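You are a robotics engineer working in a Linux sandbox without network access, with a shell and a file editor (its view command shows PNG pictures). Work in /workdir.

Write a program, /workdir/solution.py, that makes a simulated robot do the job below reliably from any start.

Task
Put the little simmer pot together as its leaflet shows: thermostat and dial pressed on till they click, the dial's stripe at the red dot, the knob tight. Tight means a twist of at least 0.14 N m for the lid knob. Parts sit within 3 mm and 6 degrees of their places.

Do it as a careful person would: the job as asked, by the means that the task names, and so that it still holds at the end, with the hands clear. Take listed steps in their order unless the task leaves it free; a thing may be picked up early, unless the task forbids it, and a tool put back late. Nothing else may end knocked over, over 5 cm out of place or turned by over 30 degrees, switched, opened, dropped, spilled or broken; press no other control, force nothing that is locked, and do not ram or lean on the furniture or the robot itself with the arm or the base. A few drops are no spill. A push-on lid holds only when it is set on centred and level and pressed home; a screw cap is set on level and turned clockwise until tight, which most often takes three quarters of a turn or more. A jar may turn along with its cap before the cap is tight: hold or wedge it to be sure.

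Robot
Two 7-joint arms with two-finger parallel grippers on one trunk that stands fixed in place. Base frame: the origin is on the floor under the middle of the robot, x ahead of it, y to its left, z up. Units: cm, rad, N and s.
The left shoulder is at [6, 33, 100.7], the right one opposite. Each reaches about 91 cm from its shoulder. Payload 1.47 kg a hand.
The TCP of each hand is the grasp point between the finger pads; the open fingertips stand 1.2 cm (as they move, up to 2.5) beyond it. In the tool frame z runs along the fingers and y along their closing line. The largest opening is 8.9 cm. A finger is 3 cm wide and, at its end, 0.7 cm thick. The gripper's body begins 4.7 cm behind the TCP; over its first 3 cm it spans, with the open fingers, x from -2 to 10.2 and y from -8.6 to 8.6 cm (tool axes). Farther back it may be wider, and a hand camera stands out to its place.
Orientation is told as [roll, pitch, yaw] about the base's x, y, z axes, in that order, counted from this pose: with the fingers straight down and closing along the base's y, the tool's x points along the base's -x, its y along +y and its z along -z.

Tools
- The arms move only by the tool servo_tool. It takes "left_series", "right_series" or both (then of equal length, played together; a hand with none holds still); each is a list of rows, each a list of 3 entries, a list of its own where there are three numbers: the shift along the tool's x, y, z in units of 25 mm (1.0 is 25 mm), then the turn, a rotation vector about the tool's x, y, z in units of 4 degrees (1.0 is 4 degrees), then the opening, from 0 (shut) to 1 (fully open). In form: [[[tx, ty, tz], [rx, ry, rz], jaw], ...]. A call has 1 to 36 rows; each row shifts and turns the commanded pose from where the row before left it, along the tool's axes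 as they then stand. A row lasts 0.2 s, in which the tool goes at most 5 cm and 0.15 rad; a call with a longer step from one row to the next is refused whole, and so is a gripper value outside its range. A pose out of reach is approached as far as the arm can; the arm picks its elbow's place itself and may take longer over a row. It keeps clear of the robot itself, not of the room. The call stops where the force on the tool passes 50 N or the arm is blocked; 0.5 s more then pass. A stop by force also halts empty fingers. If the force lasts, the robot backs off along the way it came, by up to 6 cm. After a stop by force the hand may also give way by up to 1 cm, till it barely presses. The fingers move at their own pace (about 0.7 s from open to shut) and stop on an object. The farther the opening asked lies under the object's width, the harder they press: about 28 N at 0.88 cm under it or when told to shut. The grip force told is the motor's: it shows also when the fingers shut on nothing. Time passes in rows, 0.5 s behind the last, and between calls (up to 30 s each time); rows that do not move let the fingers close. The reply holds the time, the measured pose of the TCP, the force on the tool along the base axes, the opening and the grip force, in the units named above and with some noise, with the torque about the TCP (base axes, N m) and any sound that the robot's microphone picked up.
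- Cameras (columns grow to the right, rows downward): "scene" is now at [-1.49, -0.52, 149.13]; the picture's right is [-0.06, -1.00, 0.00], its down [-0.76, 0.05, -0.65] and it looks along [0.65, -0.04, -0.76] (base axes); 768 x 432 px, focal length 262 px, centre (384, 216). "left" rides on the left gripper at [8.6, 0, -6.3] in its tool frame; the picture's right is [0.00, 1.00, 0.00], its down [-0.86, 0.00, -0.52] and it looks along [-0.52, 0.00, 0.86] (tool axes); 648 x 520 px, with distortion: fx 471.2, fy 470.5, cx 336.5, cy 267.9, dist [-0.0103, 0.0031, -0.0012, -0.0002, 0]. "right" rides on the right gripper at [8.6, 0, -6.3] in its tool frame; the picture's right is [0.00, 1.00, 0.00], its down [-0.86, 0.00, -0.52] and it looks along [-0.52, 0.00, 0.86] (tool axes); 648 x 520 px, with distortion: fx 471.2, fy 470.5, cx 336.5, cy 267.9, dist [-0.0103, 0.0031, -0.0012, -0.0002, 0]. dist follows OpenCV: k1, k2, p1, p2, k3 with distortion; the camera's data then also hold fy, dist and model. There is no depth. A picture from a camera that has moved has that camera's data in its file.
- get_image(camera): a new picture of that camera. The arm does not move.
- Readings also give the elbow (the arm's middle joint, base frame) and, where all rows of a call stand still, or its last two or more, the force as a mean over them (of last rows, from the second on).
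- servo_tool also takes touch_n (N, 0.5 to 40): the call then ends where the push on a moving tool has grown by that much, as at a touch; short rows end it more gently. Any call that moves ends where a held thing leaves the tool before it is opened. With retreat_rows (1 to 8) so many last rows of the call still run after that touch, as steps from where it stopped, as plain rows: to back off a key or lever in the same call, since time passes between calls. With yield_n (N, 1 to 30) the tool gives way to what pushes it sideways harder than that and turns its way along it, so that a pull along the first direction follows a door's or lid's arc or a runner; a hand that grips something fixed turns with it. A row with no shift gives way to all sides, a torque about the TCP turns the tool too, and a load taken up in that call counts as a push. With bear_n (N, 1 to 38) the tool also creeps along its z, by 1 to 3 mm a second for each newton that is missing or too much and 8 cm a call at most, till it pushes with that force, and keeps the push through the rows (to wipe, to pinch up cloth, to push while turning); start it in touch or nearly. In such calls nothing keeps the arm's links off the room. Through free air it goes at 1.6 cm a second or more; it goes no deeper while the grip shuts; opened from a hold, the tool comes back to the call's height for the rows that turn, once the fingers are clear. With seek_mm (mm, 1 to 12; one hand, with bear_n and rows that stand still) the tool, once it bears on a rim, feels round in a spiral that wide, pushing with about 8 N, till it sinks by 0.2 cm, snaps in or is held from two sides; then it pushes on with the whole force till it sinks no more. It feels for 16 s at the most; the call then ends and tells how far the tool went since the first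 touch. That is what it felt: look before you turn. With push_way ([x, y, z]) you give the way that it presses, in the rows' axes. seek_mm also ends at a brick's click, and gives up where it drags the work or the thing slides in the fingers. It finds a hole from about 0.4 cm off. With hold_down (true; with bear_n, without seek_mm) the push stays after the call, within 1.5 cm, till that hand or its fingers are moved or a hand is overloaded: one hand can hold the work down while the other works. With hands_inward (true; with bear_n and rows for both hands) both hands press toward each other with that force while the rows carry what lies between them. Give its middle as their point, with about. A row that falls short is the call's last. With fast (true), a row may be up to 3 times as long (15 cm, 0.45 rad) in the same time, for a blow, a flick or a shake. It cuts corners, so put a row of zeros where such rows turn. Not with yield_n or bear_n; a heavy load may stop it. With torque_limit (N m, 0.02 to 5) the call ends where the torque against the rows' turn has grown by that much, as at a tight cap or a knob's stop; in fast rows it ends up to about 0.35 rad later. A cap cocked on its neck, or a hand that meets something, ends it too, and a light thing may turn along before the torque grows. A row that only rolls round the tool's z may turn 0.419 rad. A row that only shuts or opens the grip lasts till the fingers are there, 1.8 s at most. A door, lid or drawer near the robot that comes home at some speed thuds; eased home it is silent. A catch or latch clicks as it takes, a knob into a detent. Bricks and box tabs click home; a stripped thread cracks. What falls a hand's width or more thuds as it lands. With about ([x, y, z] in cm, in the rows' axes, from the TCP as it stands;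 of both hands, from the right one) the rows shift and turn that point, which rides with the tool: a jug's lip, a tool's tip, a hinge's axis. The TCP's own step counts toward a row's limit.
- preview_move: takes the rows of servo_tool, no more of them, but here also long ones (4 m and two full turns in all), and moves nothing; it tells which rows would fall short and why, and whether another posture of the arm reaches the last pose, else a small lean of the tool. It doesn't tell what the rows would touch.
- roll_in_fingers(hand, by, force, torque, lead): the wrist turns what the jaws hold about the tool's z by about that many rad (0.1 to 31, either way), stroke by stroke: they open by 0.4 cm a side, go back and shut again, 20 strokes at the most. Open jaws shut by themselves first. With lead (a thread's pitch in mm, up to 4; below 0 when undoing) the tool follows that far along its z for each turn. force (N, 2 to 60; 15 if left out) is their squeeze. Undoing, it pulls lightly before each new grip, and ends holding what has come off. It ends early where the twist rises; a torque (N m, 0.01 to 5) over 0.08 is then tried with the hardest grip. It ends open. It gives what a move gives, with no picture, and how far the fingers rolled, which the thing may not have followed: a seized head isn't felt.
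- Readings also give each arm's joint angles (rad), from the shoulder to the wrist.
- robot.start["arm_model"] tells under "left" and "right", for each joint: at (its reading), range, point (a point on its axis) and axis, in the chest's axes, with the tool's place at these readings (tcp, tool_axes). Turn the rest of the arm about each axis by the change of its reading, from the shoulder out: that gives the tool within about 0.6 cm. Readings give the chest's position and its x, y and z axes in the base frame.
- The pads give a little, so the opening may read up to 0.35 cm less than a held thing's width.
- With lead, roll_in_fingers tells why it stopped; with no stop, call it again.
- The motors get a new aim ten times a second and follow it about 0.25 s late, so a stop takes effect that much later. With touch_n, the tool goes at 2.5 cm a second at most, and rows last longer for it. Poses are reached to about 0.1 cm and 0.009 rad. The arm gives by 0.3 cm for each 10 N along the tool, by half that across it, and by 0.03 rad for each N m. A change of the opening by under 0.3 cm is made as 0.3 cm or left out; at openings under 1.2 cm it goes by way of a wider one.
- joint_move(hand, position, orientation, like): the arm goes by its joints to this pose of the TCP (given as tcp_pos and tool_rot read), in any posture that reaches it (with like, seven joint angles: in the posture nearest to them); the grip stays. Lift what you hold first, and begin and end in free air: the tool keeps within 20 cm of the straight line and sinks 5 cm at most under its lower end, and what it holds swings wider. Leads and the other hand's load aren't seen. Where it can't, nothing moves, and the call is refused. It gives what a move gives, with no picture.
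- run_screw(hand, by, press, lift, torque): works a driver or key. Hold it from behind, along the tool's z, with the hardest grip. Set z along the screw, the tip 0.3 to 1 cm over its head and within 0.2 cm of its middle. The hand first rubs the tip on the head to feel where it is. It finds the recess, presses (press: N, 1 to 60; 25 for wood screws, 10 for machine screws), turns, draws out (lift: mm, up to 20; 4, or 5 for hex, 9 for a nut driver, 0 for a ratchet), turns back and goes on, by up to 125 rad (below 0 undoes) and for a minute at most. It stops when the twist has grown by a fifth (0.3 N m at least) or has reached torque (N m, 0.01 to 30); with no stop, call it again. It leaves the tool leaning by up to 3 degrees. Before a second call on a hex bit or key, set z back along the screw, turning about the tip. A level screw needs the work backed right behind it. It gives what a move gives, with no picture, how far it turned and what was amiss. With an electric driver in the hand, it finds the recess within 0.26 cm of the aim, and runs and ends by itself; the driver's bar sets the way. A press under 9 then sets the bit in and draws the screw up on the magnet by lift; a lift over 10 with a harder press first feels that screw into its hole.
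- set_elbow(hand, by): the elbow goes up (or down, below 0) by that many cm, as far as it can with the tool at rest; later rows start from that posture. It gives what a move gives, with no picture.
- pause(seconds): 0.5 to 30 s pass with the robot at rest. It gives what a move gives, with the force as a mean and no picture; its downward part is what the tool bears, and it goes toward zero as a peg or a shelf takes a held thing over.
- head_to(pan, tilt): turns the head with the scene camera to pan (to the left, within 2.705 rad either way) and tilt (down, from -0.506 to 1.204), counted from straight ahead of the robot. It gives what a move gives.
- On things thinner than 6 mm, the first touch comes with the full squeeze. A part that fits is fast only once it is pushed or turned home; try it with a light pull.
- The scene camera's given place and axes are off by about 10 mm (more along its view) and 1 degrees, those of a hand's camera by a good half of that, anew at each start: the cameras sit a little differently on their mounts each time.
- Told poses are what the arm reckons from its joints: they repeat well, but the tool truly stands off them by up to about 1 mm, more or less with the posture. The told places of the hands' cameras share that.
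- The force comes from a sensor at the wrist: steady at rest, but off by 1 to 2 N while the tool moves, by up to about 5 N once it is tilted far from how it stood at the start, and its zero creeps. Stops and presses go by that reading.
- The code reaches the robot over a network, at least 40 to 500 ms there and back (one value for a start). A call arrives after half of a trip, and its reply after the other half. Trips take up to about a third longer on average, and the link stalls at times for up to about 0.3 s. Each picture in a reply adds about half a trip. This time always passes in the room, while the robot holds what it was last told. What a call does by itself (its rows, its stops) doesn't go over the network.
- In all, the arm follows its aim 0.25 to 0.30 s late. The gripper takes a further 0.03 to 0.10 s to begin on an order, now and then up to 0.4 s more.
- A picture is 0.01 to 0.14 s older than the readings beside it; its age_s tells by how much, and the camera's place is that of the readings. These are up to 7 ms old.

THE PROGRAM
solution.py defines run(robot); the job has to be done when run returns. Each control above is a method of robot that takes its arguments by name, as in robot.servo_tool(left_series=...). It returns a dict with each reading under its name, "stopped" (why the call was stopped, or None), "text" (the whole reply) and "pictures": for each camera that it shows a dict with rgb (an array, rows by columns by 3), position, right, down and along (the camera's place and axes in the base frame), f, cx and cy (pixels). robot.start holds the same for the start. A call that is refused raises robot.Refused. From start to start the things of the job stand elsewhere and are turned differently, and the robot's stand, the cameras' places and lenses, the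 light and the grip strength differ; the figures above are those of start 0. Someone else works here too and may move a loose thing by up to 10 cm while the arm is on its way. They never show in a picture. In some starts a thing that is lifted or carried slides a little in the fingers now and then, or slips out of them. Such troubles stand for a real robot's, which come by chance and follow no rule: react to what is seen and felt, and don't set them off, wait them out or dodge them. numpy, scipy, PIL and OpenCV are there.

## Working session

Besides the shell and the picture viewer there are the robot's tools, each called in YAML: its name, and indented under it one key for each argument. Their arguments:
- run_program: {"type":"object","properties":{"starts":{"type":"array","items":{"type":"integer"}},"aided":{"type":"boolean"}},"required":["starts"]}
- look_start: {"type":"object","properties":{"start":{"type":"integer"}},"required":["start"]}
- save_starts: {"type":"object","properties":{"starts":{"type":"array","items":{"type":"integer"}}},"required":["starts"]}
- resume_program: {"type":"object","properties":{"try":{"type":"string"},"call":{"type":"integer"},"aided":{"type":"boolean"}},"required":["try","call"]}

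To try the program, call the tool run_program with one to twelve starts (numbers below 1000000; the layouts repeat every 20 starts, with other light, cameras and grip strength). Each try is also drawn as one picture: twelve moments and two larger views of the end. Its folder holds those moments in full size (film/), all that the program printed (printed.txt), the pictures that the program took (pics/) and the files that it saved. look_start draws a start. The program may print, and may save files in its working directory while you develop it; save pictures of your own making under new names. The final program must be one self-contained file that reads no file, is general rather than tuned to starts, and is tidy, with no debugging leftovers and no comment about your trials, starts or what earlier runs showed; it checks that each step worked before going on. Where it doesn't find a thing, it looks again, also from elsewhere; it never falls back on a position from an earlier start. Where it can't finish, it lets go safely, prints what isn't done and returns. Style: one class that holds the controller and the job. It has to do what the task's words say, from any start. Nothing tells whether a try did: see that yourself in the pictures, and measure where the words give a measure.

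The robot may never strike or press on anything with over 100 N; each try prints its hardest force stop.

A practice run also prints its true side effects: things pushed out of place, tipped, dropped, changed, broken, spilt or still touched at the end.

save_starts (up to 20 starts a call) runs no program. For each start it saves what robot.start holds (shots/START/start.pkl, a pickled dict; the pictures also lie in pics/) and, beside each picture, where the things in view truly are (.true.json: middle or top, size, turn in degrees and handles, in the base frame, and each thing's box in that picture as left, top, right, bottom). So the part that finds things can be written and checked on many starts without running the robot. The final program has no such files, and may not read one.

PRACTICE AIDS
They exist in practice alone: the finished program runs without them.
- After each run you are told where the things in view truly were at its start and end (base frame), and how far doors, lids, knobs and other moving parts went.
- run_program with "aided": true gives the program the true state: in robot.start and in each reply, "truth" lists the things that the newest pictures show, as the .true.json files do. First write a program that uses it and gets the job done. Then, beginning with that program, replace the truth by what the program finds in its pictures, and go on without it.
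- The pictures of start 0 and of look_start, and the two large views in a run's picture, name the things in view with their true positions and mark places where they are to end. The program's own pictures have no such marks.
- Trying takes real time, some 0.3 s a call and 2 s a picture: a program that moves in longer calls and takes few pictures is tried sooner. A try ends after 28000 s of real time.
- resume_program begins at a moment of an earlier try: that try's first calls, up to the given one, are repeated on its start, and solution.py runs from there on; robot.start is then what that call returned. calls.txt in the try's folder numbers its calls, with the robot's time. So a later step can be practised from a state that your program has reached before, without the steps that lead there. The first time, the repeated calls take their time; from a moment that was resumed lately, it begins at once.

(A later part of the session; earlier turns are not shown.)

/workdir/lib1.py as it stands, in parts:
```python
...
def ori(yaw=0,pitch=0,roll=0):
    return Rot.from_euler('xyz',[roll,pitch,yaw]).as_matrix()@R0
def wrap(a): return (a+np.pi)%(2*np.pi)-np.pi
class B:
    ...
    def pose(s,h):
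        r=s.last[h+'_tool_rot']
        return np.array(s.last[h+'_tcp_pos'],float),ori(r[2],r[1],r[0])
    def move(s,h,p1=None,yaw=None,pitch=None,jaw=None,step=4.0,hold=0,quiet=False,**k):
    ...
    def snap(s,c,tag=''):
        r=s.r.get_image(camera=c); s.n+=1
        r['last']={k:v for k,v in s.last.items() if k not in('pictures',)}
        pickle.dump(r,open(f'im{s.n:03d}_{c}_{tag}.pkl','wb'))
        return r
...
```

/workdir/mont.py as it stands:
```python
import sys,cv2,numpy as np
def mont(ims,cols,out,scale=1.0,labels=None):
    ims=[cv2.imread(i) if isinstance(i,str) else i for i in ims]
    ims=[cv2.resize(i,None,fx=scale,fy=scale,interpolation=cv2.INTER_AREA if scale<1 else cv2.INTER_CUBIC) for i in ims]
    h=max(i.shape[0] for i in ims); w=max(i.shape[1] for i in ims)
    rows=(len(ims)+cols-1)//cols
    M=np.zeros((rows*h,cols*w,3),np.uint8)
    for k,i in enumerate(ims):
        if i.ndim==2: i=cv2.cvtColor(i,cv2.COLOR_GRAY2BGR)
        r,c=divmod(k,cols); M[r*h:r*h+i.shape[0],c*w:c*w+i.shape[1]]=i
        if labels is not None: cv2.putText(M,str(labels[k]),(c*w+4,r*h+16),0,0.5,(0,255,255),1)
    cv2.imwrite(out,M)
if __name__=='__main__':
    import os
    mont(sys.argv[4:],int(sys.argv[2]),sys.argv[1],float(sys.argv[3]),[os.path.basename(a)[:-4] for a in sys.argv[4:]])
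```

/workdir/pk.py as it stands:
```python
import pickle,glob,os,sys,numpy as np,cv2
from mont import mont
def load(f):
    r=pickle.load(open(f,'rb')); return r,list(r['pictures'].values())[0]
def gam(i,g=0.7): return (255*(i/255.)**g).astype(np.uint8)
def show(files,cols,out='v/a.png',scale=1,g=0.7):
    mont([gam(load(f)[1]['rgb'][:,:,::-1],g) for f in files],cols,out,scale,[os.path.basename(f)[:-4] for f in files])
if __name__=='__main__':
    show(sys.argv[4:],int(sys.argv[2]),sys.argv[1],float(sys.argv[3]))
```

View /workdir/v/a.png

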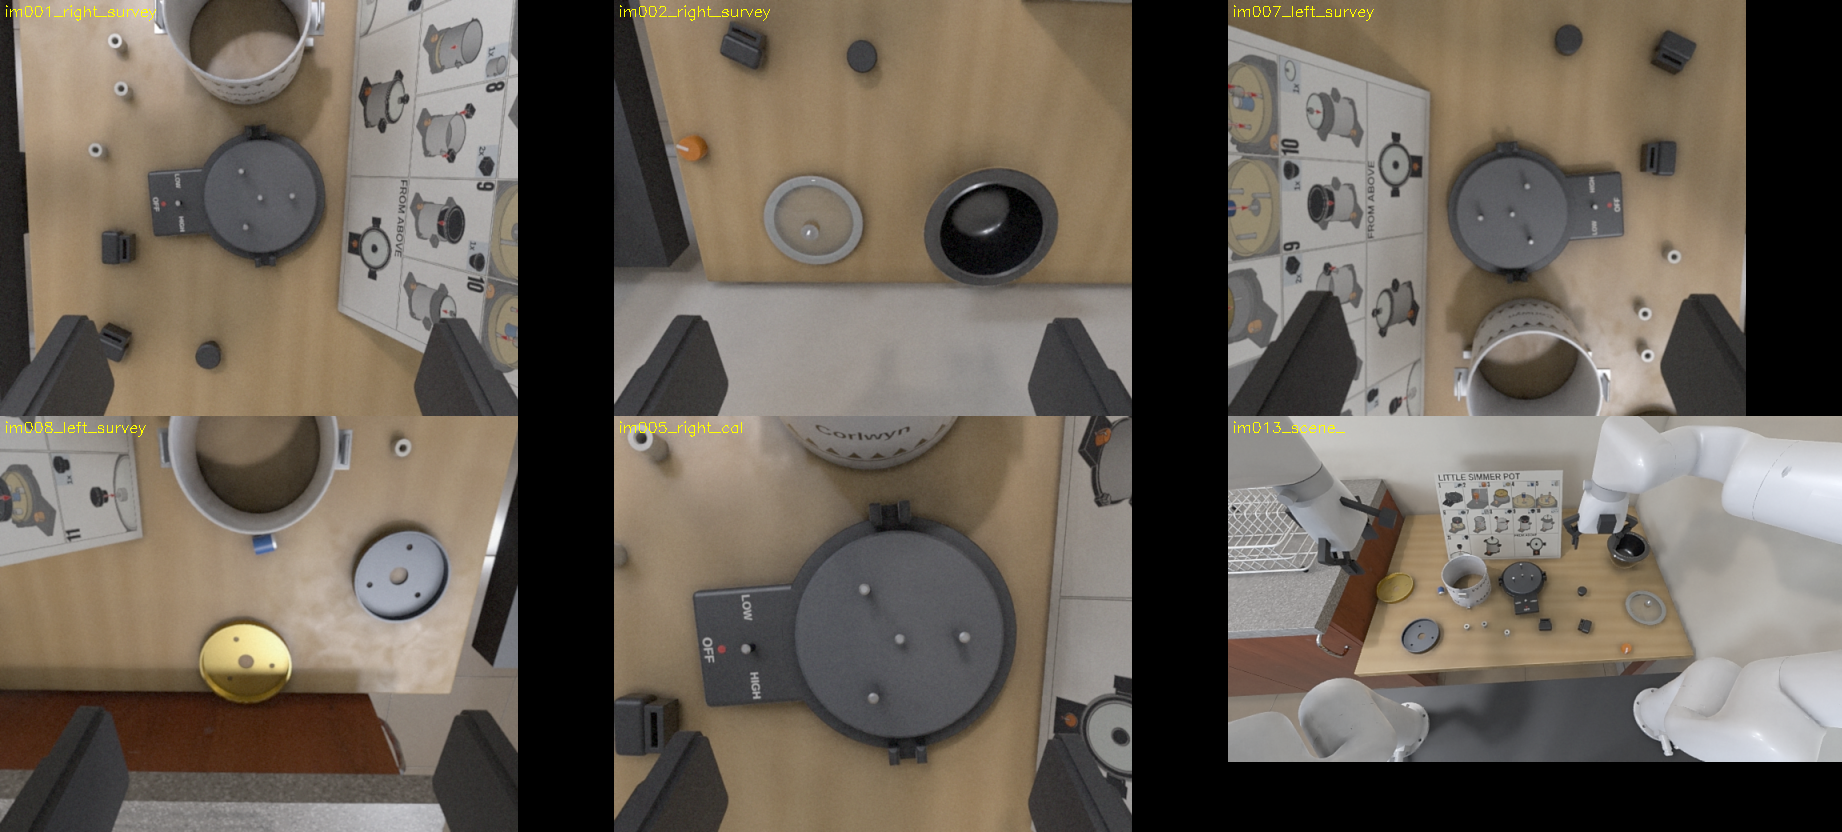

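View /workdir/v/b.png

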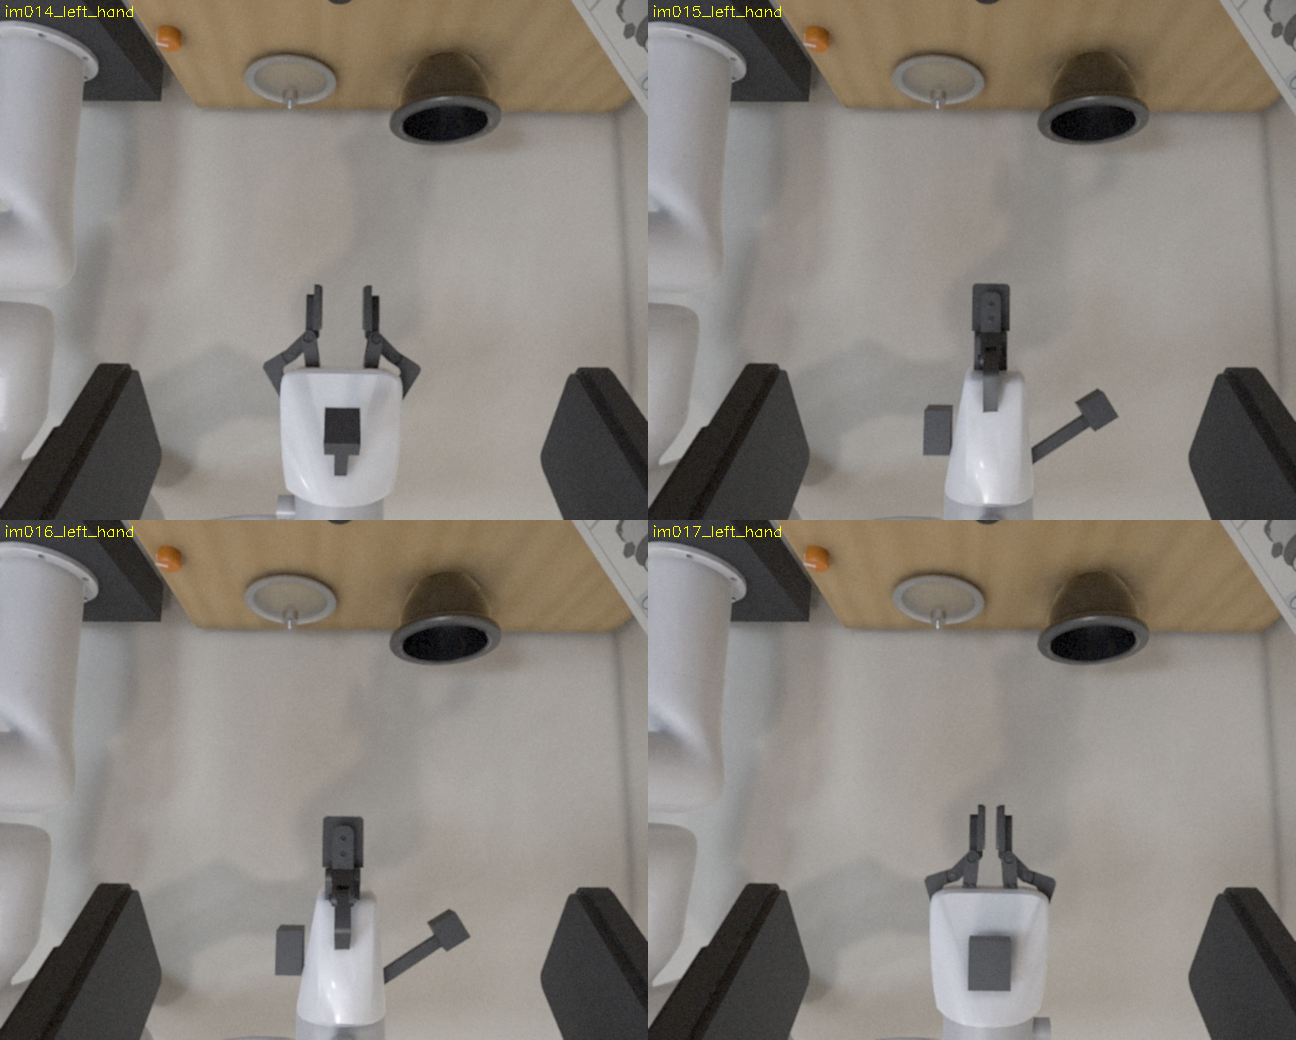

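View /workdir/runs/007_start18/film.png

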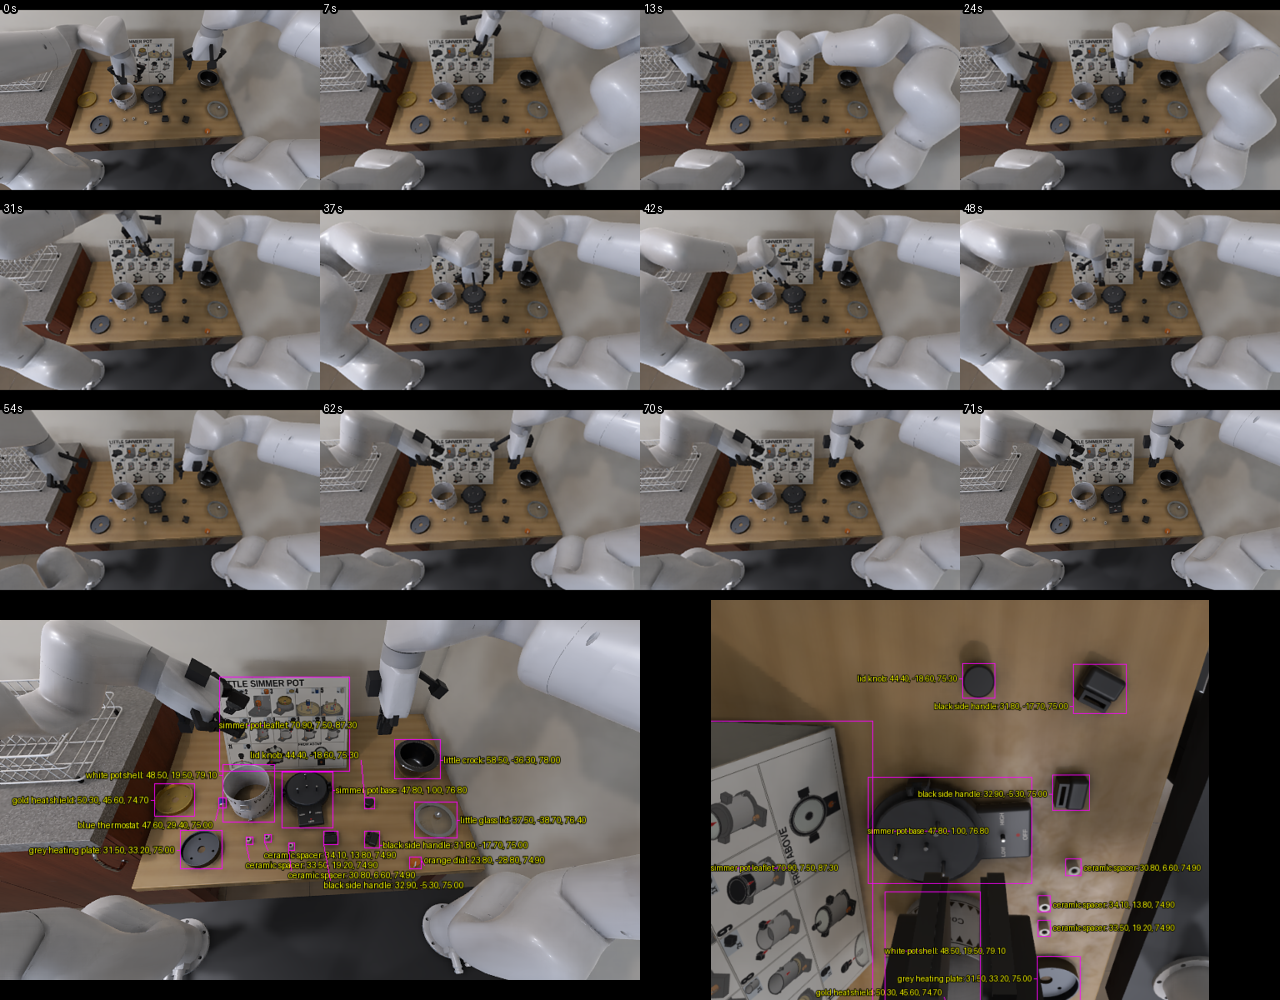

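```bash
cd /workdir; python3 -c "
import pickle,numpy as np
r=pickle.load(open('runs/007_start18/im007_left_survey.pkl','rb'))
for k,v in r['last'].items():
    if k not in('text','truth'): print(k,v)
s=pickle.load(open('shots/18/start.pkl','rb'))
import json;print(json.dumps(s['arm_model']))
print([k for k in s])
print({k:(v if k!='rgb' else v.shape) for k,v in r['pictures']['left'].items()})
for t in r['truth']: print(t)
"; cat exp1.py; cat geo.py | head -80
```

```text
stopped None
t 31.3
left_tcp_pos [51.95, 1.95, 111.89]
left_tool_rot [0.0, 0.452, 1.567]
left_force [0.2, -0.2, -0.3]
left_ft_torque [-0.01, 0.02, -0.02]
left_width 8.87
left_finger_force 0.1
left_joint angles [0.37, 0.089, 0.068, 1.602, 0.421, 1.276, -1.225]
left_elbow [13.2, 29.8, 129.41]
right_tcp_pos [42.43, -17.95, 101.39]
right_tool_rot [-0.002, -0.002, 3.094]
right_force [0.2, 0.1, -0.2]
right_ft_torque [0.0, 0.03, 0.0]
right_width 8.87
right_finger_force 0.0
right_joint angles [0.794, -0.298, -0.358, 2.192, -0.108, 1.234, 0.534]
right_elbow [4.51, -37.1, 130.11]
left joints allow a turn about the tool's z of [1.745, -4.189]
chest position [0.02, -0.03, 100.7]
chest axes [[1.0, -0.0001, 0.0], [0.0001, 1.0, 0.0], [0.0, 0.0, 1.0]]
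head pan, tilt [-0.045, 0.993]
stops so far 1
{"left": {"at": [0.57439, -0.12549, -0.08255, 2.10417, -0.01117, 1.16221, -2.64382], "range": [[-3.05433, 3.05433], [-2.02458, 2.05949], [-3.05433, 3.05433], [-0.05236, 3.15905], [-3.05433, 3.05433], [-1.65806, 3.10669], [-3.05433, 3.05433]], "point": [[6.0, 33.0, 0.0], [6.0, 33.0, 0.0], [2.92, 34.99, 29.07], [7.51, 32.54, 29.72], [37.89, 16.16, 23.24], [37.89, 16.16, 23.24], [44.58, 12.53, 13.54]], "axis": [[0.0, 0.0, -1.0], [0.5434, 0.8395, 0.0], [0.1051, -0.068, -0.9921], [0.4728, 0.8811, -0.0103], [-0.8068, 0.4375, 0.3971], [0.4767, 0.8791, -0.0001], [-0.0002, 0.0003, 1.0]], "slides": [false, false, false, false, false, false, false], "tcp": [44.58, 12.53, -1.44], "tool_axes": [[-1.0, -0.0009, -0.0002], [-0.0009, 1.0, -0.0003], [0.0002, -0.0003, -1.0]]}, "right": {"at": [0.58085, -0.35151, -0.19757, 2.04273, -0.06807, 1.44374, -2.73703], "range": [[-3.05433, 3.05433], [-2.02458, 2.05949], [-3.05433, 3.05433], [-0.05236, 3.15905], [-3.05433, 3.05433], [-1.65806, 3.10669], [-3.05433, 3.05433]], "point": [[6.0, -33.0, 0.0], [6.0, -33.0, 0.0], [-2.43, -38.54, 27.51], [2.17, -36.74, 29.28], [34.52, -23.5, 32.63], [34.52, -23.5, 32.63], [41.52, -20.51, 22.94]], "axis": [[0.0, 0.0, 1.0], [-0.5487, 0.836, 0.0], [-0.2878, -0.1889, 0.9389], [-0.384, 0.9209, 0.0676], [0.9123, 0.3897, -0.1261], [-0.3928, 0.9196, 0.0001], [0.0005, 0.0004, -1.0]], "slides": [false, false, false, false, false, false, false], "tcp": [41.52, -20.51, 7.96], "tool_axes": [[-1.0, 0.0008, -0.0005], [0.0008, 1.0, 0.0004], [0.0005, 0.0004, -1.0]]}}
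['stopped', 'text', 't', 'left_tcp_pos', 'left_tool_rot', 'left_force', 'left_ft_torque', 'left_width', 'left_finger_force', 'left_joint angles', 'left_elbow', 'right_tcp_pos', 'right_tool_rot', 'right_force', 'right_ft_torque', 'right_width', 'right_finger_force', 'right_joint angles', 'right_elbow', 'chest position', 'chest axes', 'head pan, tilt', 'pictures', 'arm_model']
{'position': array([ 51.92,  -3.12, 121.36]), 'right': array([-1.0e+00,  3.1e-03, -3.0e-04]), 'down': array([0.003 , 0.9959, 0.091 ]), 'along': array([ 6.000e-04,  9.100e-02, -9.959e-01]), 'f': 471.2, 'cx': 336.5, 'cy': 267.9, 'fy': 470.5, 'dist': array([-0.0103,  0.0031, -0.0012, -0.0002,  0.    ]), 'model': 'radial', 'age_s': 0.047, 'rgb': (520, 648, 3)}
{'name': 'simmer pot base', 'centre': [47.8, 1.0, 76.8], 'size': [16.8, 21.1, 5.6], 'yaw': -85.0, 'tilt': 0, 'foot_top_z': [74.0, 79.6]}
{'name': 'gold heat shield', 'centre': [50.3, 45.6, 74.7], 'size': [12.2, 12.0, 1.5], 'yaw': -40.0, 'tilt': 0, 'foot_top_z': [74.0, 75.5]}
{'name': 'ceramic spacer', 'centre': [34.1, 13.8, 74.9], 'size': [1.6, 1.6, 1.8], 'yaw': 17.0, 'tilt': 0, 'foot_top_z': [74.0, 75.8]}
{'name': 'ceramic spacer', 'centre': [33.5, 19.2, 74.9], 'size': [1.6, 1.6, 1.8], 'yaw': -132.0, 'tilt': 0, 'foot_top_z': [74.0, 75.8]}
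{'name': 'ceramic spacer', 'centre': [30.8, 6.6, 74.9], 'size': [1.6, 1.6, 1.8], 'yaw': 121.0, 'tilt': 0, 'foot_top_z': [74.0, 75.8]}
{'name': 'grey heating plate', 'centre': [31.5, 33.2, 75.0], 'size': [11.2, 11.0, 2.1], 'yaw': 168.0, 'tilt': 0, 'foot_top_z': [74.0, 76.1]}
{'name': 'white pot shell', 'centre': [48.5, 19.5, 79.1], 'size': [17.1, 14.0, 10.3], 'yaw': 0.0, 'tilt': 0, 'foot_top_z': [74.0, 84.3]}
{'name': 'black side handle', 'centre': [32.9, -5.3, 75.0], 'size': [3.7, 4.2, 2.0], 'yaw': 178.0, 'tilt': 0, 'foot_top_z': [74.0, 76.0]}
{'name': 'black side handle', 'centre': [31.8, -17.7, 75.0], 'size': [3.7, 4.2, 2.0], 'yaw': -114.0, 'tilt': 0, 'foot_top_z': [74.0, 76.0]}
{'name': 'little crock', 'centre': [58.5, -36.3, 78.0], 'size': [14.8, 14.8, 8.0], 'yaw': 88.0, 'tilt': 0, 'foot_top_z': [74.0, 82.0]}
{'name': 'little glass lid', 'centre': [37.5, -38.7, 76.4], 'size': [12.8, 12.8, 4.8], 'yaw': 54.0, 'tilt': 0, 'foot_top_z': [74.0, 78.8]}
{'name': 'blue thermostat', 'centre': [47.6, 29.4, 75.0], 'size': [2.0, 2.0, 2.6], 'yaw': -166.0, 'tilt': 90, 'foot_top_z': [74.0, 76.0]}
{'name': 'lid knob', 'centre': [44.4, -18.6, 75.3], 'size': [3.2, 3.2, 2.7], 'yaw': 123.0, 'tilt': 0, 'foot_top_z': [74.0, 76.7]}
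{'name': 'orange dial', 'centre': [23.8, -28.8, 74.9], 'size': [2.8, 2.8, 1.8], 'yaw': -111.0, 'tilt': 0, 'foot_top_z': [74.0, 75.8]}
{'name': 'simmer pot leaflet', 'centre': [70.9, 7.5, 87.3], 'size': [42.0, 19.3, 26.5], 'yaw': -92.0, 'tilt': 0, 'foot_top_z': [74.0, 100.5]}
pi=np.pi
def tip(w): return 1.2+np.sqrt(5.5**2-(3.5465-(8.9-w)/2)**2)-4.2039
def U(a): return np.array([np.cos(a),np.sin(a)])
class X(B):
    def T(s,name):
        tr=s.r.get_image(camera='scene')['truth']
        for t in s.truth+tr: pass
        l=[t for t in tr if name in t['name']] or [t for t in s.truth if name in t['name']]
        return l
    def say(s,h,tag):
        d=s.last; extra=[l for l in d['text'].split('\n') if not l.startswith(('t:','left_','right_','chest','head'))]
        print('  >>',tag,'tipz %.2f'%(d[h+'_tcp_pos'][2]-tip(d[h+'_width'])-74),d[h+'_tcp_pos'],'F',d[h+'_force'],'T',d[h+'_ft_torque'],'w',d[h+'_width'],d[h+'_finger_force'],extra,{k:v for k,v in d.items() if not k.startswith(('t','left_','right_','chest','head','pict','stopped'))})
    def W(s,h,a):
        m=2.9 if h=='left' else -2.9
        return m+wrap(a-m)
    def go(s,h,xy,z,yaw,jaw=None,safe=92):
        p=s.cmd[h][0]; zz=max(safe,z)
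        if p[2]<zz: s.move(h,[p[0],p[1],zz],quiet=True)
        s.move(h,[xy[0],xy[1],zz],yaw,0,jaw=jaw,quiet=True); s.move(h,[xy[0],xy[1],z],hold=1,quiet=True)
    def to(s,h,p,**k):
        s.move(h,p,quiet=True,**k)
    def fix(s,h,p):
        for i in range(2):
            e=np.array(p)-s.pose(h)[0]
            if np.abs(e).max()>0.03: s.move(h,s.cmd[h][0]+e,quiet=True)
    def pick(s,h,xy,yaw,ztip,w,op,tag,safe=92):
        s.go(h,xy,74+ztip+tip(w)+7,yaw,jaw=op/8.9,safe=safe); s.snap(h,tag+'_pre')
        p=[xy[0],xy[1],74+ztip+tip(w)]; s.to(h,p,step=1.5); s.fix(h,p); s.snap(h,tag+'_at')
        s.move(h,jaw=0,quiet=True); s.say(h,tag+' grip'); s.snap(h,tag+'_grip')
        s.to(h,[p[0],p[1],p[2]+4],hold=3); s.say(h,tag+' lifted'); s.snap(h,tag+'_held')
    def put(s,h,xy,yaw,zseat,eng,w,tag,force=10,safe=92,op=None,seek=None):
        z=74+zseat+tip(w)
        s.go(h,xy,z+eng+4,yaw,safe=safe); s.snap(h,tag+'_hover')
        p=[xy[0],xy[1],z+eng+0.4]; s.to(h,p); s.fix(h,p); s.snap(h,tag+'_above'); s.say(h,tag+' above, seat tipz %.2f'%zseat)
        s.to(h,s.cmd[h][0]-[0,0,eng+1.2],step=0.15,touch_n=4); s.say(h,tag+' touch')
        if s.pose(h)[0][2]>z+0.5 and seek:
            s.move(h,hold=2,bear_n=force,seek_mm=4,quiet=True); s.say(h,tag+' seek')
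        else:
            s.move(h,hold=8,bear_n=force,quiet=True); s.say(h,tag+' bear')
        s.snap(h,tag+'_in')
        if op:
            s.move(h,jaw=op/8.9,quiet=True); s.say(h,tag+' open'); s.to(h,s.cmd[h][0]+[0,0,7]); r=s.snap(h,tag+'_after')
            print('  truth',[(t['name'],t['centre'],t['yaw'],t['tilt'],t['foot_top_z']) for t in r['truth'] if tag[:5] in t['name']])
def run(robot):
    b=X(robot); L,R='left','right'
    C=np.array([51.7,0.2]); hd=0
    b.move(L,[38,33,105],pi/2); b.move(R,[38,-22,105],-pi/2)
    b.go(R,[30,-22],78,-pi/2,jaw=2/8.9); b.to(R,[30,-22,75.5],step=0.1,touch_n=3); b.say(R,'table'); b.move(R,hold=5,bear_n=3); b.say(R,'table')
    t=b.T('dial')[0]; st=np.radians(t['yaw']-90)
    b.pick(R,t['centre'][:2],b.W(R,st+pi),0.45,2.75,4.5,'dial')
    b.put(R,C+[-9.68,0],-2*pi+0.0 if False else 0,2.1+0.45,1.1,2.75,'dial',20,op=4,seek=1)
    b.go(R,[38,-25],105,-pi/2)
    t=b.T('shield')[0]; c=np.array(t['centre'][:2]); a=np.radians(t['yaw']+90)
    g=a+pi
    b.pick(L,c+5.85*U(g),b.W(L,g-pi/2),0.4,0.45,2.2,'shield')
    g=pi
    b.put(L,C+5.85*U(g),b.W(L,g-pi/2),2.9+0.4,2.7,0.45,'shield',6,op=1.6,seek=1)
    t=b.T('thermo')[0]; c=np.array(t['centre'][:2]); print(t)
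    cap=np.radians(t['yaw'])
    b.pick(L,c,b.W(L,cap+pi),0.2,2,3.6,'thermo')
    spot=np.array([36,25.]); b.go(L,spot,88,pi); 
    th=1.22; Rr=ori(pi,th); off=np.array([0,0,tip(2)-0.8])
    p=np.array([*spot,79.])-Rr@off; b.move(L,p+[0,0,6],pitch=th); b.move(L,p); b.snap(L,'thermo_tilt')
    b.to(L,p-[0,0,4],step=0.2,touch_n=3); b.say(L,'stand'); b.snap(L,'thermo_stand'); b.move(L,jaw=3.6/8.9); b.snap(L,'thermo_stood')
    b.move(L,b.cmd[L][0]+[-2,0,4]); b.move(L,b.cmd[L][0]+[0,0,6],pitch=0)
    t=b.T('thermo')[0]; print(t)
    b.pick(L,t['centre'][:2],pi/2,1.1,2,3.6,'thermo2')
    b.put(L,C,pi/2,2.9+1.1,1.2,2,'thermo',20,op=3,seek=1)
from ba import *
from scipy.ndimage import map_coordinates
PINS=np.array([[0,0,4.03],[3.6,0,5.47],[-1.8,3.118,5.47],[-1.8,-3.118,5.47],[-9.68,0,3.14],[-11.6,0,2.17]])
def calib(vs,c0,m=None):
    x=np.r_[np.zeros(6) if m is None else m,c0,74,0]
    W=lambda x:(PINS@Rot.from_rotvec([0,0,x[9]]).as_matrix().T+x[6:9])
    for win in (22,10,5):
        obs=[(v,i,blob(v,v.proj(W(x)[i],x[:6]),i==5,win)) for v in vs for i in range(6)]; obs=[o for o in obs if o[2] is not None]
        f=lambda x: np.concatenate([v.proj(W(x)[i],x[:6])-uv for v,i,uv in obs])
        r=least_squares(f,x,loss='cauchy',f_scale=1.5); x=r.x
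    print('calib',x,np.median(np.hypot(*r.fun.reshape(-1,2).T)))
    return x
def rect(v,m,c,z,half,res=0.03,yaw=0):
    a=np.arange(-half,half,res); X,Y=np.meshgrid(a,-a)
    P=np.stack([X,Y,0*X],-1)@Rot.from_rotvec([0,0,yaw]).as_matrix().T+[c[0],c[1],z]
    uv=v.proj(P,m).astype(np.float32)
    im=gam(cv2.remap(v.rgb[:,:,::-1],uv[...,0],uv[...,1],cv2.INTER_CUBIC),0.55).copy()
    for k in np.arange(-int(half),int(half)+1):
        i=int(round((k+half)/res)); im[::6,min(i,len(a)-1)]=(0,255,255) if k==0 else (255,160,0); im[min(i,len(a)-1),::6]=(0,255,255) if k==0 else (255,160,0)
    return im
def circ(c,r,z,n=120):
    t=np.linspace(0,2*np.pi,n,endpoint=False); return np.stack([c[0]+r*np.cos(t),c[1]+r*np.sin(t),z+0*t],-1)
def rzmap(vs,m,c,rmax,zs,res=0.02,half=None):
    "edge support of every circle (r,z) around c"
    rs=np.arange(res*3,rmax,res); out=np.zeros((len(zs),len(rs)))
    t=np.linspace(0,2*np.pi,90,endpoint=False)
    for v in vs:
        g=cv2.GaussianBlur(np.sqrt(v.rgb.astype(np.float32)),(0,0),0.7); gx=cv2.Sobel(g,-1,1,0)/8; gy=cv2.Sobel(g,-1,0,1)/8
        for i,z in enumerate(zs):
            P=np.stack([c[0]+rs[:,None]*np.cos(t),c[1]+rs[:,None]*np.sin(t),z+0*rs[:,None]*t],-1); uv=v.proj(P,m).astype(np.float32)
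            T=np.roll(uv,-1,1)-np.roll(uv,1,1); T/=np.linalg.norm(T,axis=-1,keepdims=True)
            d=cv2.remap(gx,uv[...,0],uv[...,1],1)*T[...,1:]-cv2.remap(gy,uv[...,0],uv[...,1],1)*T[...,:1]
            out[i]+=np.sqrt(np.linalg.norm(d,axis=-1)).mean(1)
    return rs,out/len(vs)
def peaks(rs,zs,o,n=10):
    from scipy.ndimage import maximum_filter
    k=np.argwhere(o==maximum_filter(o,(9,7))); k=sorted(k,key=lambda a:-o[tuple(a)])[:n]
    return [(round(float(rs[j]),2),round(float(zs[i]-74),2),round(float(o[i,j]),2)) for i,j in k]
def centre(vs,m,c,r,z):
    from scipy.optimize import minimize
    G=[]
    for v in vs:
        g=cv2.GaussianBlur(np.sqrt(v.rgb.astype(np.float32)),(0,0),1.2); G.append(np.sqrt(np.sqrt((cv2.Sobel(g,-1,1,0)**2+cv2.Sobel(g,-1,0,1)**2).sum(2))))
    f=lambda x:-sum(map_coordinates(g,v.proj(circ(x,x[2],x[3]),m).T[::-1],order=1).mean() for v,g in zip(vs,G))
    x0=np.r_[c,r,z]; return minimize(f,x0,method='Nelder-Mead',options=dict(initial_simplex=np.vstack([x0,x0+0.06*np.eye(4)]))).x
G=lambda p:[V(f) for f in sorted(glob.glob('runs/'+p+'.pkl'))]
if __name__=='__main__':
    xr=calib(G('005_start7/*right_base'),[51.75,0.2]); xl=calib(G('005_start7/*left_base'),[51.75,0.2]); pickle.dump((xr,xl),open('cal7.pkl','wb'))
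    mr,ml=xr[:6],xl[:6]
    items=[('base',G('005_start7/*right_base')[8:],mr,xr[6:8],None,None,9),
     ('crock',G('005_start7/*right_crock'),mr,[54.7,-18.6],7.4,82,8),
     ('lid',G('005_start7/*right_lid'),mr,[51.2,-39.4],6.4,74.5,7),
     ('knob',G('005_start7/*right_knob'),mr,[38,-24.9],1.6,76.6,2),
     ('dial',G('005_start7/*right_dial'),mr,[40.1,-31.9],1.35,75.8,2),
     ('shell',G('004_start7/*left_shell'),ml,[55.1,20.9],7.0,84.3,7.6),
     ('shield',G('004_start7/*left_shield'),ml,[55.1,39.6],6.05,75.5,6.6),
     ('plate',G('004_start7/*left_plate'),ml,[35.3,37],5.55,76.1,6.2),
     ('spacer',G('004_start7/*left_spacer'),ml,[41.3,22.9],0.8,75.8,1.2)]
    ims=[]
    for n,vs,m,c,r,z,rm in items:
        if r: x=centre(vs,m,c,r,z); print(n,x); c=x[:2]
        zs=np.arange(73.7,(z or 79)+(0.6 if n!='lid' else 4.7),0.04); rs,o=rzmap(vs,m,c,rm,zs); print(n,peaks(rs,zs,o,12))
        o=np.clip((o-np.median(o))/(o.max()-np.median(o)),0,1); ims.append(cv2.resize((o[::-1]*255).astype(np.uint8),None,fx=1.2,fy=2.4))
    mont(ims,3,'v/a.png',1,[i[0] for i in items])
```

```bash
cd /workdir; cat > edges.py <<'E'
import pickle,json,numpy as np,cv2
from mont import mont
from pk import gam
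ims=[]
for k in range(20):
    s=pickle.load(open(f'shots/{k}/start.pkl','rb')); p=s['pictures']['scene']
    X,Y=np.meshgrid(np.arange(110,10,-0.4),np.arange(70,-70,-0.4),indexing='ij')
    D=np.stack([X,Y,0*X+74],-1)-p['position']; z=D@p['along']
    u=(D@p['right'])/z*p['f']+p['cx']; v=(D@p['down'])/z*p['f']+p['cy']
    im=gam(cv2.remap(p['rgb'][:,:,::-1],u.astype('f4'),v.astype('f4'),1)).copy()
    for y in(-60,-50,-40,0,40,50,60): im[::5,int((70-y)/0.4)]=(255,0,0) if abs(y)==50 else (0,255,255)
    for x in(20,50,80): im[int((110-x)/0.4),::5]=(0,255,255)
    ims.append(im)
mont(ims,5,'v/a.png',1,list(range(20)))
E
python3 edges.py
```

```text
(no output)
```

View /workdir/v/a.png

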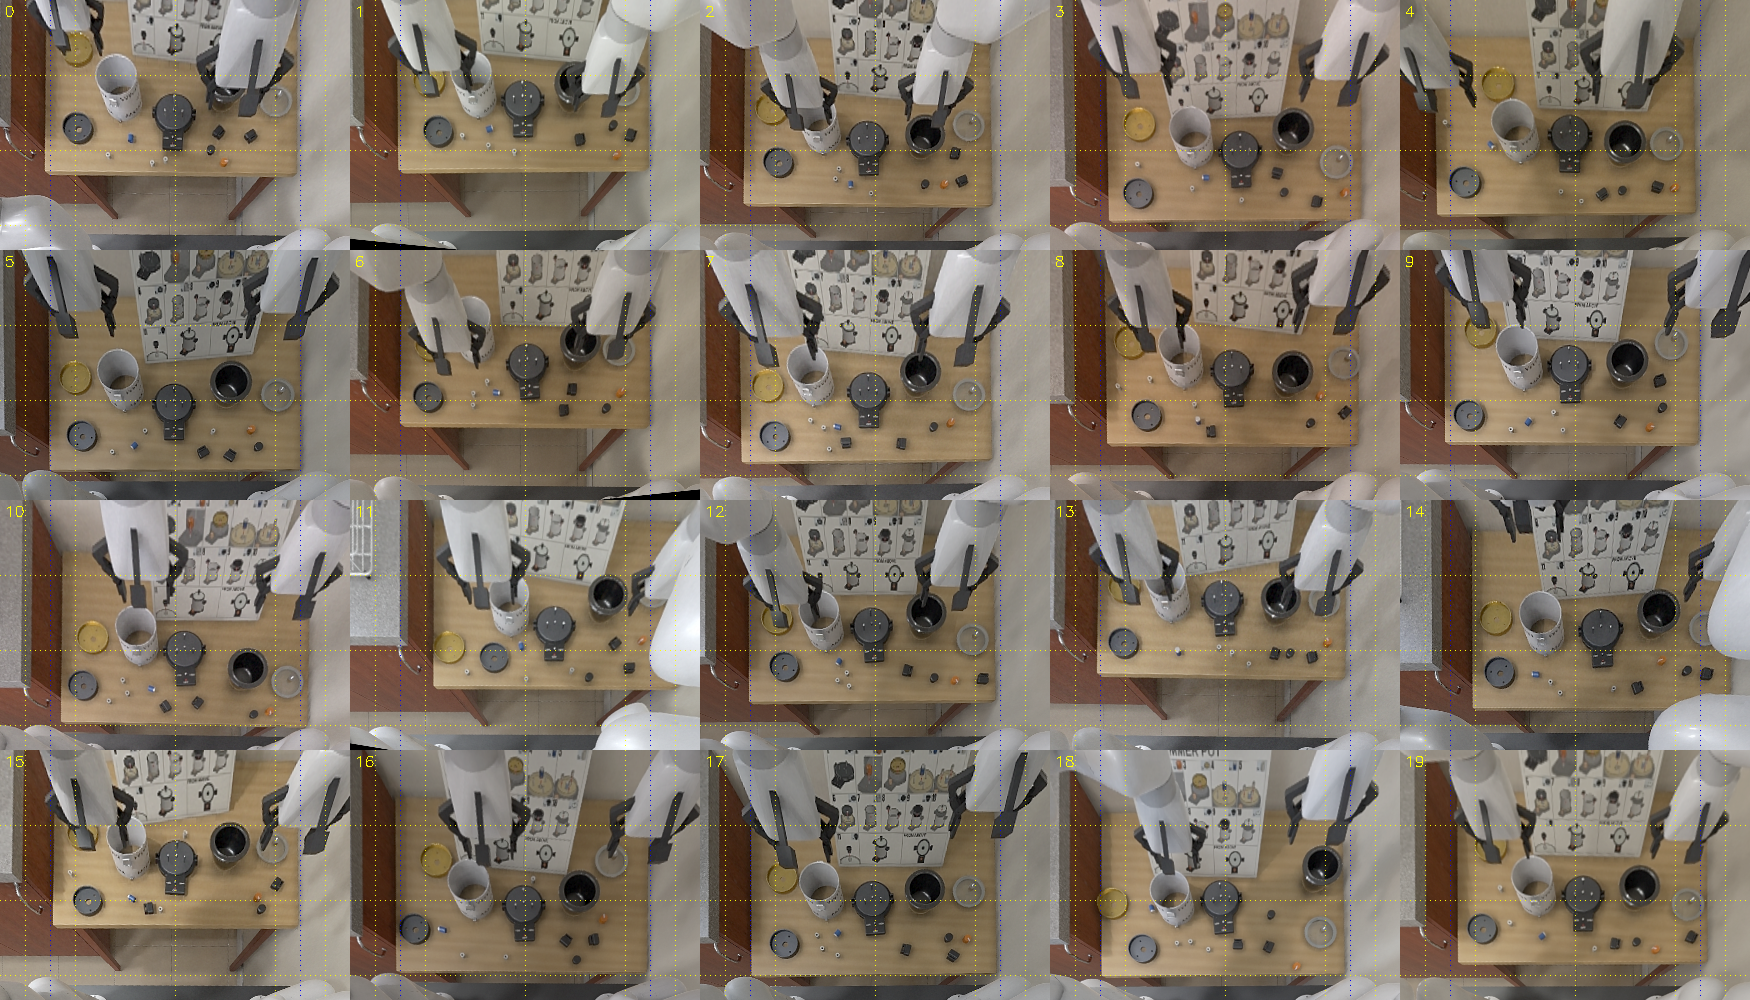

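```bash
cd /workdir; cat > ik.py <<'E'
class Arm:
    def __init__(s,start,h):
        m=start['arm_model'][h]; s.at=np.array(m['at']); A=np.array(start['chest axes']).T; c=np.array(start['chest position'])
        s.pt=np.array(m['point'])@A.T+c; s.ax=np.array(m['axis'])@A.T; s.ax/=np.linalg.norm(s.ax,axis=1)[:,None]; s.tcp=A@m['tcp']+c; s.R=A@np.array(m['tool_axes']).T; s.lim=np.array(m['range']); s.side=1 if h=='left' else -1
    def fk(s,q):
        R=np.eye(3);t=np.zeros(3);P=[];A=[]
        for p,a,d in zip(s.pt,s.ax,q-s.at):
            P.append(R@p+t);A.append(R@a); Ri=cv2.Rodrigues(a*d)[0]; t=t+R@(p-Ri@p); R=R@Ri
        return R@s.tcp+t,R@s.R,np.array(P),np.array(A)
    def ik(s,p,R,q3=0):
        az=np.arctan2(p[1]-s.pt[0,1],p[0]-s.pt[0,0]); yaw=np.arctan2(-R[0,1],R[1,1])
        q=np.array([-s.side*az,0.1,q3,1.7,0,1.3,wrap(pi+s.side*(yaw-az))]); f=[0,1,3,4,5,6]
        for i in range(60):
            t,Q,P,A=s.fk(q); e=np.r_[p-t,30*Rot.from_matrix(R@Q.T).as_rotvec()]
            if np.abs(e).max()<0.01: break
            J=np.c_[np.cross(A,t-P),30*A].T[:,f]; d=np.linalg.solve(J.T@J+np.eye(6),J.T@e); q[f]+=d/max(1,np.abs(d).max()/0.3)
        else: return None
        q[6]=wrap(q[6]); return q
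pi=np.pi
def tip(w): return 1.2+np.sqrt(5.5**2-(3.5465-(8.9-w)/2)**2)-4.2039
def U(a): return np.array([np.cos(a),np.sin(a)])
class J(B):
    def __init__(s,robot):
        B.__init__(s,robot); s.arm={h:Arm(robot.start,h) for h in s.jaw}
    def jm(s,h,p,yaw,pitch=0,q3=0,quiet=True):
        R=ori(yaw,pitch); p=np.array(p,float); q=s.arm[h].ik(p,R,q3); t=s.last['t']
        s.last=s.r.joint_move(hand=h,position=p.tolist(),orientation=[0,pitch,float(wrap(yaw))],like=q.tolist())
        if s.last['stopped']: print('STOP',s.last['stopped'])
        s.cmd[h]=(p,R); s.yaw[h]=yaw; s.pitch[h]=pitch; pm,Rm=s.pose(h)
        if not quiet: print('jm',h[0],p,'err',np.round(pm-p,2),np.round(Rot.from_matrix(Rm@R.T).as_rotvec(),3),'dt %.1f'%(s.last['t']-t),'dq',np.array(s.last[h+'_joint angles'])-q,'el',s.last[h+'_elbow'])
E
cat > exp3.py <<'E'
def run(robot):
    b=J(robot); L,R='left','right'
    b.move(L,jaw=0.4,quiet=True); b.move(R,jaw=0.55,quiet=True)
    b.jm(L,[35,33,110],pi/2,quiet=False); b.jm(R,[50,-20,100],-pi/2,quiet=False); b.move(R,hold=2)
    b.jm(R,[50,-10,100],-4.7,quiet=False); b.move(R,[50,-10,97]); b.move(R,[50,-10,100]);
    for x,z,yaw in ((38,84,-pi/2),(38,84,-pi),(38,84,-pi*0.75),(38,84,-1.5*pi),(62,86,-pi/2)):
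        b.jm(R,[x,-30,z+8],yaw,quiet=False); b.move(R,[x,-34,z],quiet=True)
        b.move(R,[x,-50,z],step=0.5,touch_n=4); print('  at',b.pose(R)[0],b.last['text'][:0])
        b.move(R,[x,-30,z+8],quiet=True)
    b.jm(R,[40,-25,105],-pi/2,0.8,quiet=False); b.move(R,jaw=0,quiet=True); b.snap(R,'wall'); b.move(R,[40,-52,105],step=0.5,touch_n=3); print('wall',b.pose(R)[0][1]-tip(0)*np.sin(0.8))
    b.move(R,[40,-25,105],quiet=True); b.jm(R,[40,-20,105],-pi/2,0)
E
cat lib1.py ik.py exp3.py > solution.py
```

```text
(no output)
```

run_program:
  starts: [12]
  aided: true

```text
start 12: the program ran to its end; ended at 75 s after 34 calls; force stops 0; side effects: none; picture: runs/008_start12/film.png
truly, at the start (base frame, cm): simmer pot base middle [56.5, 0.9, 76.8], turned -86.0 degrees; gold heat shield middle [63.7, 38.8, 74.7], turned 25.0 degrees; ceramic spacer middle [36.3, 10.2, 74.9], turned 70.0 degrees; ceramic spacer middle [38.5, 14.8, 74.9], turned 70.0 degrees; ceramic spacer middle [41.5, 11.1, 74.9], turned -156.0 degrees; grey heating plate middle [44.3, 35.9, 75.0], turned -78.0 degrees; white pot shell middle [58.5, 19.5, 79.1], turned 0.0 degrees; black side handle middle [39.0, -43.1, 75.0], turned 174.0 degrees; black side handle middle [42.5, -13.1, 75.0], turned 76.0 degrees; little crock middle [59.7, -19.0, 78.0], turned -102.0 degrees; little glass lid middle [55.1, -39.3, 76.4], turned 58.0 degrees; blue thermostat middle [46.0, 14.4, 75.0], turned 151.0 degrees; lid knob middle [39.1, -23.4, 75.3], turned -140.0 degrees; orange dial middle [38.6, -31.9, 74.9], turned -56.0 degrees
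truly, at the end (base frame, cm): simmer pot base middle [56.5, 0.9, 76.8], turned -86.0 degrees; gold heat shield middle [63.7, 38.8, 74.7], turned 25.0 degrees; ceramic spacer middle [36.3, 10.2, 74.9], turned 70.0 degrees; ceramic spacer middle [38.5, 14.8, 74.9], turned 70.0 degrees; ceramic spacer middle [41.5, 11.1, 74.9], turned -156.0 degrees; grey heating plate middle [44.3, 35.9, 75.0], turned -78.0 degrees; white pot shell middle [58.5, 19.5, 79.1], turned 0.0 degrees; black side handle middle [39.0, -43.1, 75.0], turned 174.0 degrees; black side handle middle [42.5, -13.1, 75.0], turned 76.0 degrees; little crock middle [59.7, -19.0, 78.0], turned -102.0 degrees; little glass lid middle [55.1, -39.3, 76.4], turned 58.0 degrees; blue thermostat middle [46.0, 14.4, 75.0], turned 151.0 degrees; lid knob middle [39.1, -23.4, 75.3], turned -140.0 degrees; orange dial middle [38.6, -31.9, 74.9], turned -56.0 degrees
  0.     0.007 -0.001 -0.006] el [-2.21, -33.6, 129.3]
STOP stopped in row 19 (right hand): the force on the tool changed by as much as was asked; the commanded pose now lies on the row's line, as far along as the tool got
r [ 38. -50.  84.] -3.14 0.00 err [-0.02  7.32  0.  ] [-0.002 -0.     0.002] F [-0.4, 1.1, 0.1] w 4.88 t 34.5 q [-0.086, -0.243, -0.215, 2.697, -0.084, 0.682, -0.232] el [3.89, -33.89, 130.39]
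  at [ 37.98 -42.68  84.  ] 
jm r [ 38. -30.  92.] err [0.01 0.02 0.  ] [-0.001 -0.001  0.005] dt 1.6 dq [ 0.032 -0.001 -0.03   0.    -0.017 -0.001  0.01 ] el [-2.11, -34.19, 129.28]
STOP stopped in row 23 (right hand): the arm was blocked (forearm on something outside); the commanded pose is now the measured one
r [ 38. -50.  84.] -2.36 0.00 err [-0.04  6.62 -0.1 ] [-0.005  0.002  0.033] F [-0.1, 1.3, 0.3] w 4.88 t 43.9 q [-0.042, -0.23, -0.283, 2.688, -0.108, 0.681, -1.052] el [4.21, -34.41, 130.38]
  at [ 37.96 -43.38  83.9 ] 
jm r [ 38. -30.  92.] err [-0.01  0.02  0.03] [-0.     0.002  0.   ] dt 3.4 dq [-0.032  0.     0.031 -0.002  0.016  0.003 -0.013] el [-2.2, -33.3, 129.31]
STOP stopped in row 12 (right hand): the force on the tool changed by as much as was asked; the commanded pose now lies on the row's line, as far along as the tool got
r [ 38. -50.  84.] -4.71 0.00 err [-0.06 10.81 -0.02] [-0.003  0.002  0.   ] F [-0.6, 0.3, 0.0] w 4.88 t 53.0 q [-0.073, -0.269, -0.122, 2.724, -0.056, 0.684, 1.422] el [3.2, -33.4, 130.3]
  at [ 37.94 -39.19  83.98] 
jm r [ 62. -30.  94.] err [ 0.03  0.   -0.02] [ 0.003  0.002 -0.   ] dt 4.3 dq [-0.051  0.001  0.056 -0.001 -0.016  0.002  0.009] el [20.4, -32.71, 126.8]
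STOP stopped in row 24 (right hand): the arm was blocked (forearm on something outside); the commanded pose is now the measured one
r [ 62. -50.  86.] -1.57 0.00 err [ 0.26  8.68 -0.01] [0.021 0.    0.042] F [-0.2, -0.2, -0.3] w 4.88 t 65.9 q [-0.141, 0.442, -0.014, 1.768, 0.031, 0.935, -1.785] el [23.1, -35.48, 124.9]
  at [ 62.26 -41.32  85.99] 
jm r [ 40. -25. 105.] err [ 0.01 -0.01  0.01] [-0.001 -0.003  0.003] dt 1.9 dq [-0.006 -0.     0.005 -0.001  0.001  0.002 -0.006] el [-0.31, -31.21, 129.69]
STOP stopped in row 9 (right hand): the arm was blocked (forearm on something outside); the commanded pose is now the measured one
r [ 40. -52. 105.] -1.57 0.80 err [-0.46 24.41 -0.22] [-0.002  0.001  0.029] F [0.3, -2.2, -0.2] w 0.0 t 72.8 q [-0.29, -0.367, -0.045, 2.311, 0.717, 1.548, -2.079] el [0.49, -31.6, 129.89]
wall -29.32699332247956
```

```bash
cd /workdir; head -12 runs/008_start12/printed.txt | cut -c1-260; python3 - <<'E'
from pk import *
r,p=load(glob.glob('runs/008_start12/*wall.pkl')[0]); print(p['position'],p['along'])
E
python3 mont.py v/a.png 3 0.75 $(ls runs/008_start12/film/*.png | sed -n '4,12p')
```

```text
jm l [ 35.  33. 110.] err [-0.07  0.01  0.06] [ 0.002 -0.004 -0.002] dt 2.1 dq [-0.009 -0.006  0.005  0.003  0.002 -0.001 -0.005] el [-7.1, 32.87, 127.4]
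jm r [ 50. -20. 100.] err [ 0.02 -0.03  0.04] [ 0.     0.    -0.003] dt 2.3 dq [ 0.018 -0.001 -0.017 -0.    -0.002  0.001  0.004] el [9.5, -32.0, 130.2]
r [ 50. -20. 100.] -1.57 0.00 err [0.02 0.   0.03] [ 0.     0.    -0.002] F [-0.3, 0.3, 0.0] w 4.88 t 7.6 q [0.305, -0.056, -0.019, 2.007, -0.002, 1.189, -1.281] el [9.5, -32.0, 130.2]
jm r [ 50. -10. 100.] err [0.04 0.05 0.  ] [ 0.002  0.002 -0.002] dt 4.5 dq [-0.088  0.002  0.089 -0.002 -0.005  0.001  0.006] el [12.58, -29.7, 129.5]
r [ 50. -10.  97.] -4.70 0.00 err [-0.01 -0.05  0.01] [ 0.002  0.002 -0.002] F [0.0, 0.0, 0.3] w 4.88 t 13.1 q [0.393, 0.087, 0.091, 1.929, -0.007, 1.127, 2.046] el [13.0, -29.6, 129.4]
r [ 50. -10. 100.] -4.70 0.00 err [ 0.01 -0.01 -0.02] [ 0.002  0.002 -0.002] F [0.5, -0.6, 0.3] w 4.88 t 13.9 q [0.393, 0.07, 0.091, 1.864, -0.005, 1.21, 2.046] el [12.51, -29.81, 129.6]
jm r [ 38. -30.  92.] err [-0.01 -0.01 -0.06] [ 0.002 -0.    -0.004] dt 4.7 dq [ 0.016 -0.001 -0.017  0.002 -0.007 -0.001  0.011] el [-2.19, -33.99, 129.31]
STOP stopped in row 23 (right hand): the arm was blocked (forearm on something outside); the commanded pose is now the measured one
r [ 38. -50.  84.] -1.57 0.00 err [-0.08  6.62 -0.08] [-0.002  0.004  0.025] F [0.3, -4.0, -1.0] w 4.88 t 24.9 q [-0.051, -0.23, -0.276, 2.688, -0.103, 0.682, -1.834] el [4.19, -34.32, 130.42]
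  at [ 37.92 -43.38  83.92] 
jm r [ 38. -30.  92.] err [ 0.03 -0.01 -0.02] [ 0.  0. -0.] dt 2.5 dq [-0.013 -0.001  0.012  0.     0.007 -0.001 -0.006] el [-2.21, -33.6, 129.3]
STOP stopped in row 19 (right hand): the force on the tool changed by as much as was asked; the commanded pose now lies on the row's line, as far along as the tool got
[ 40.04 -23.54 115.56] [ 0.0017  0.2544 -0.9671]
```

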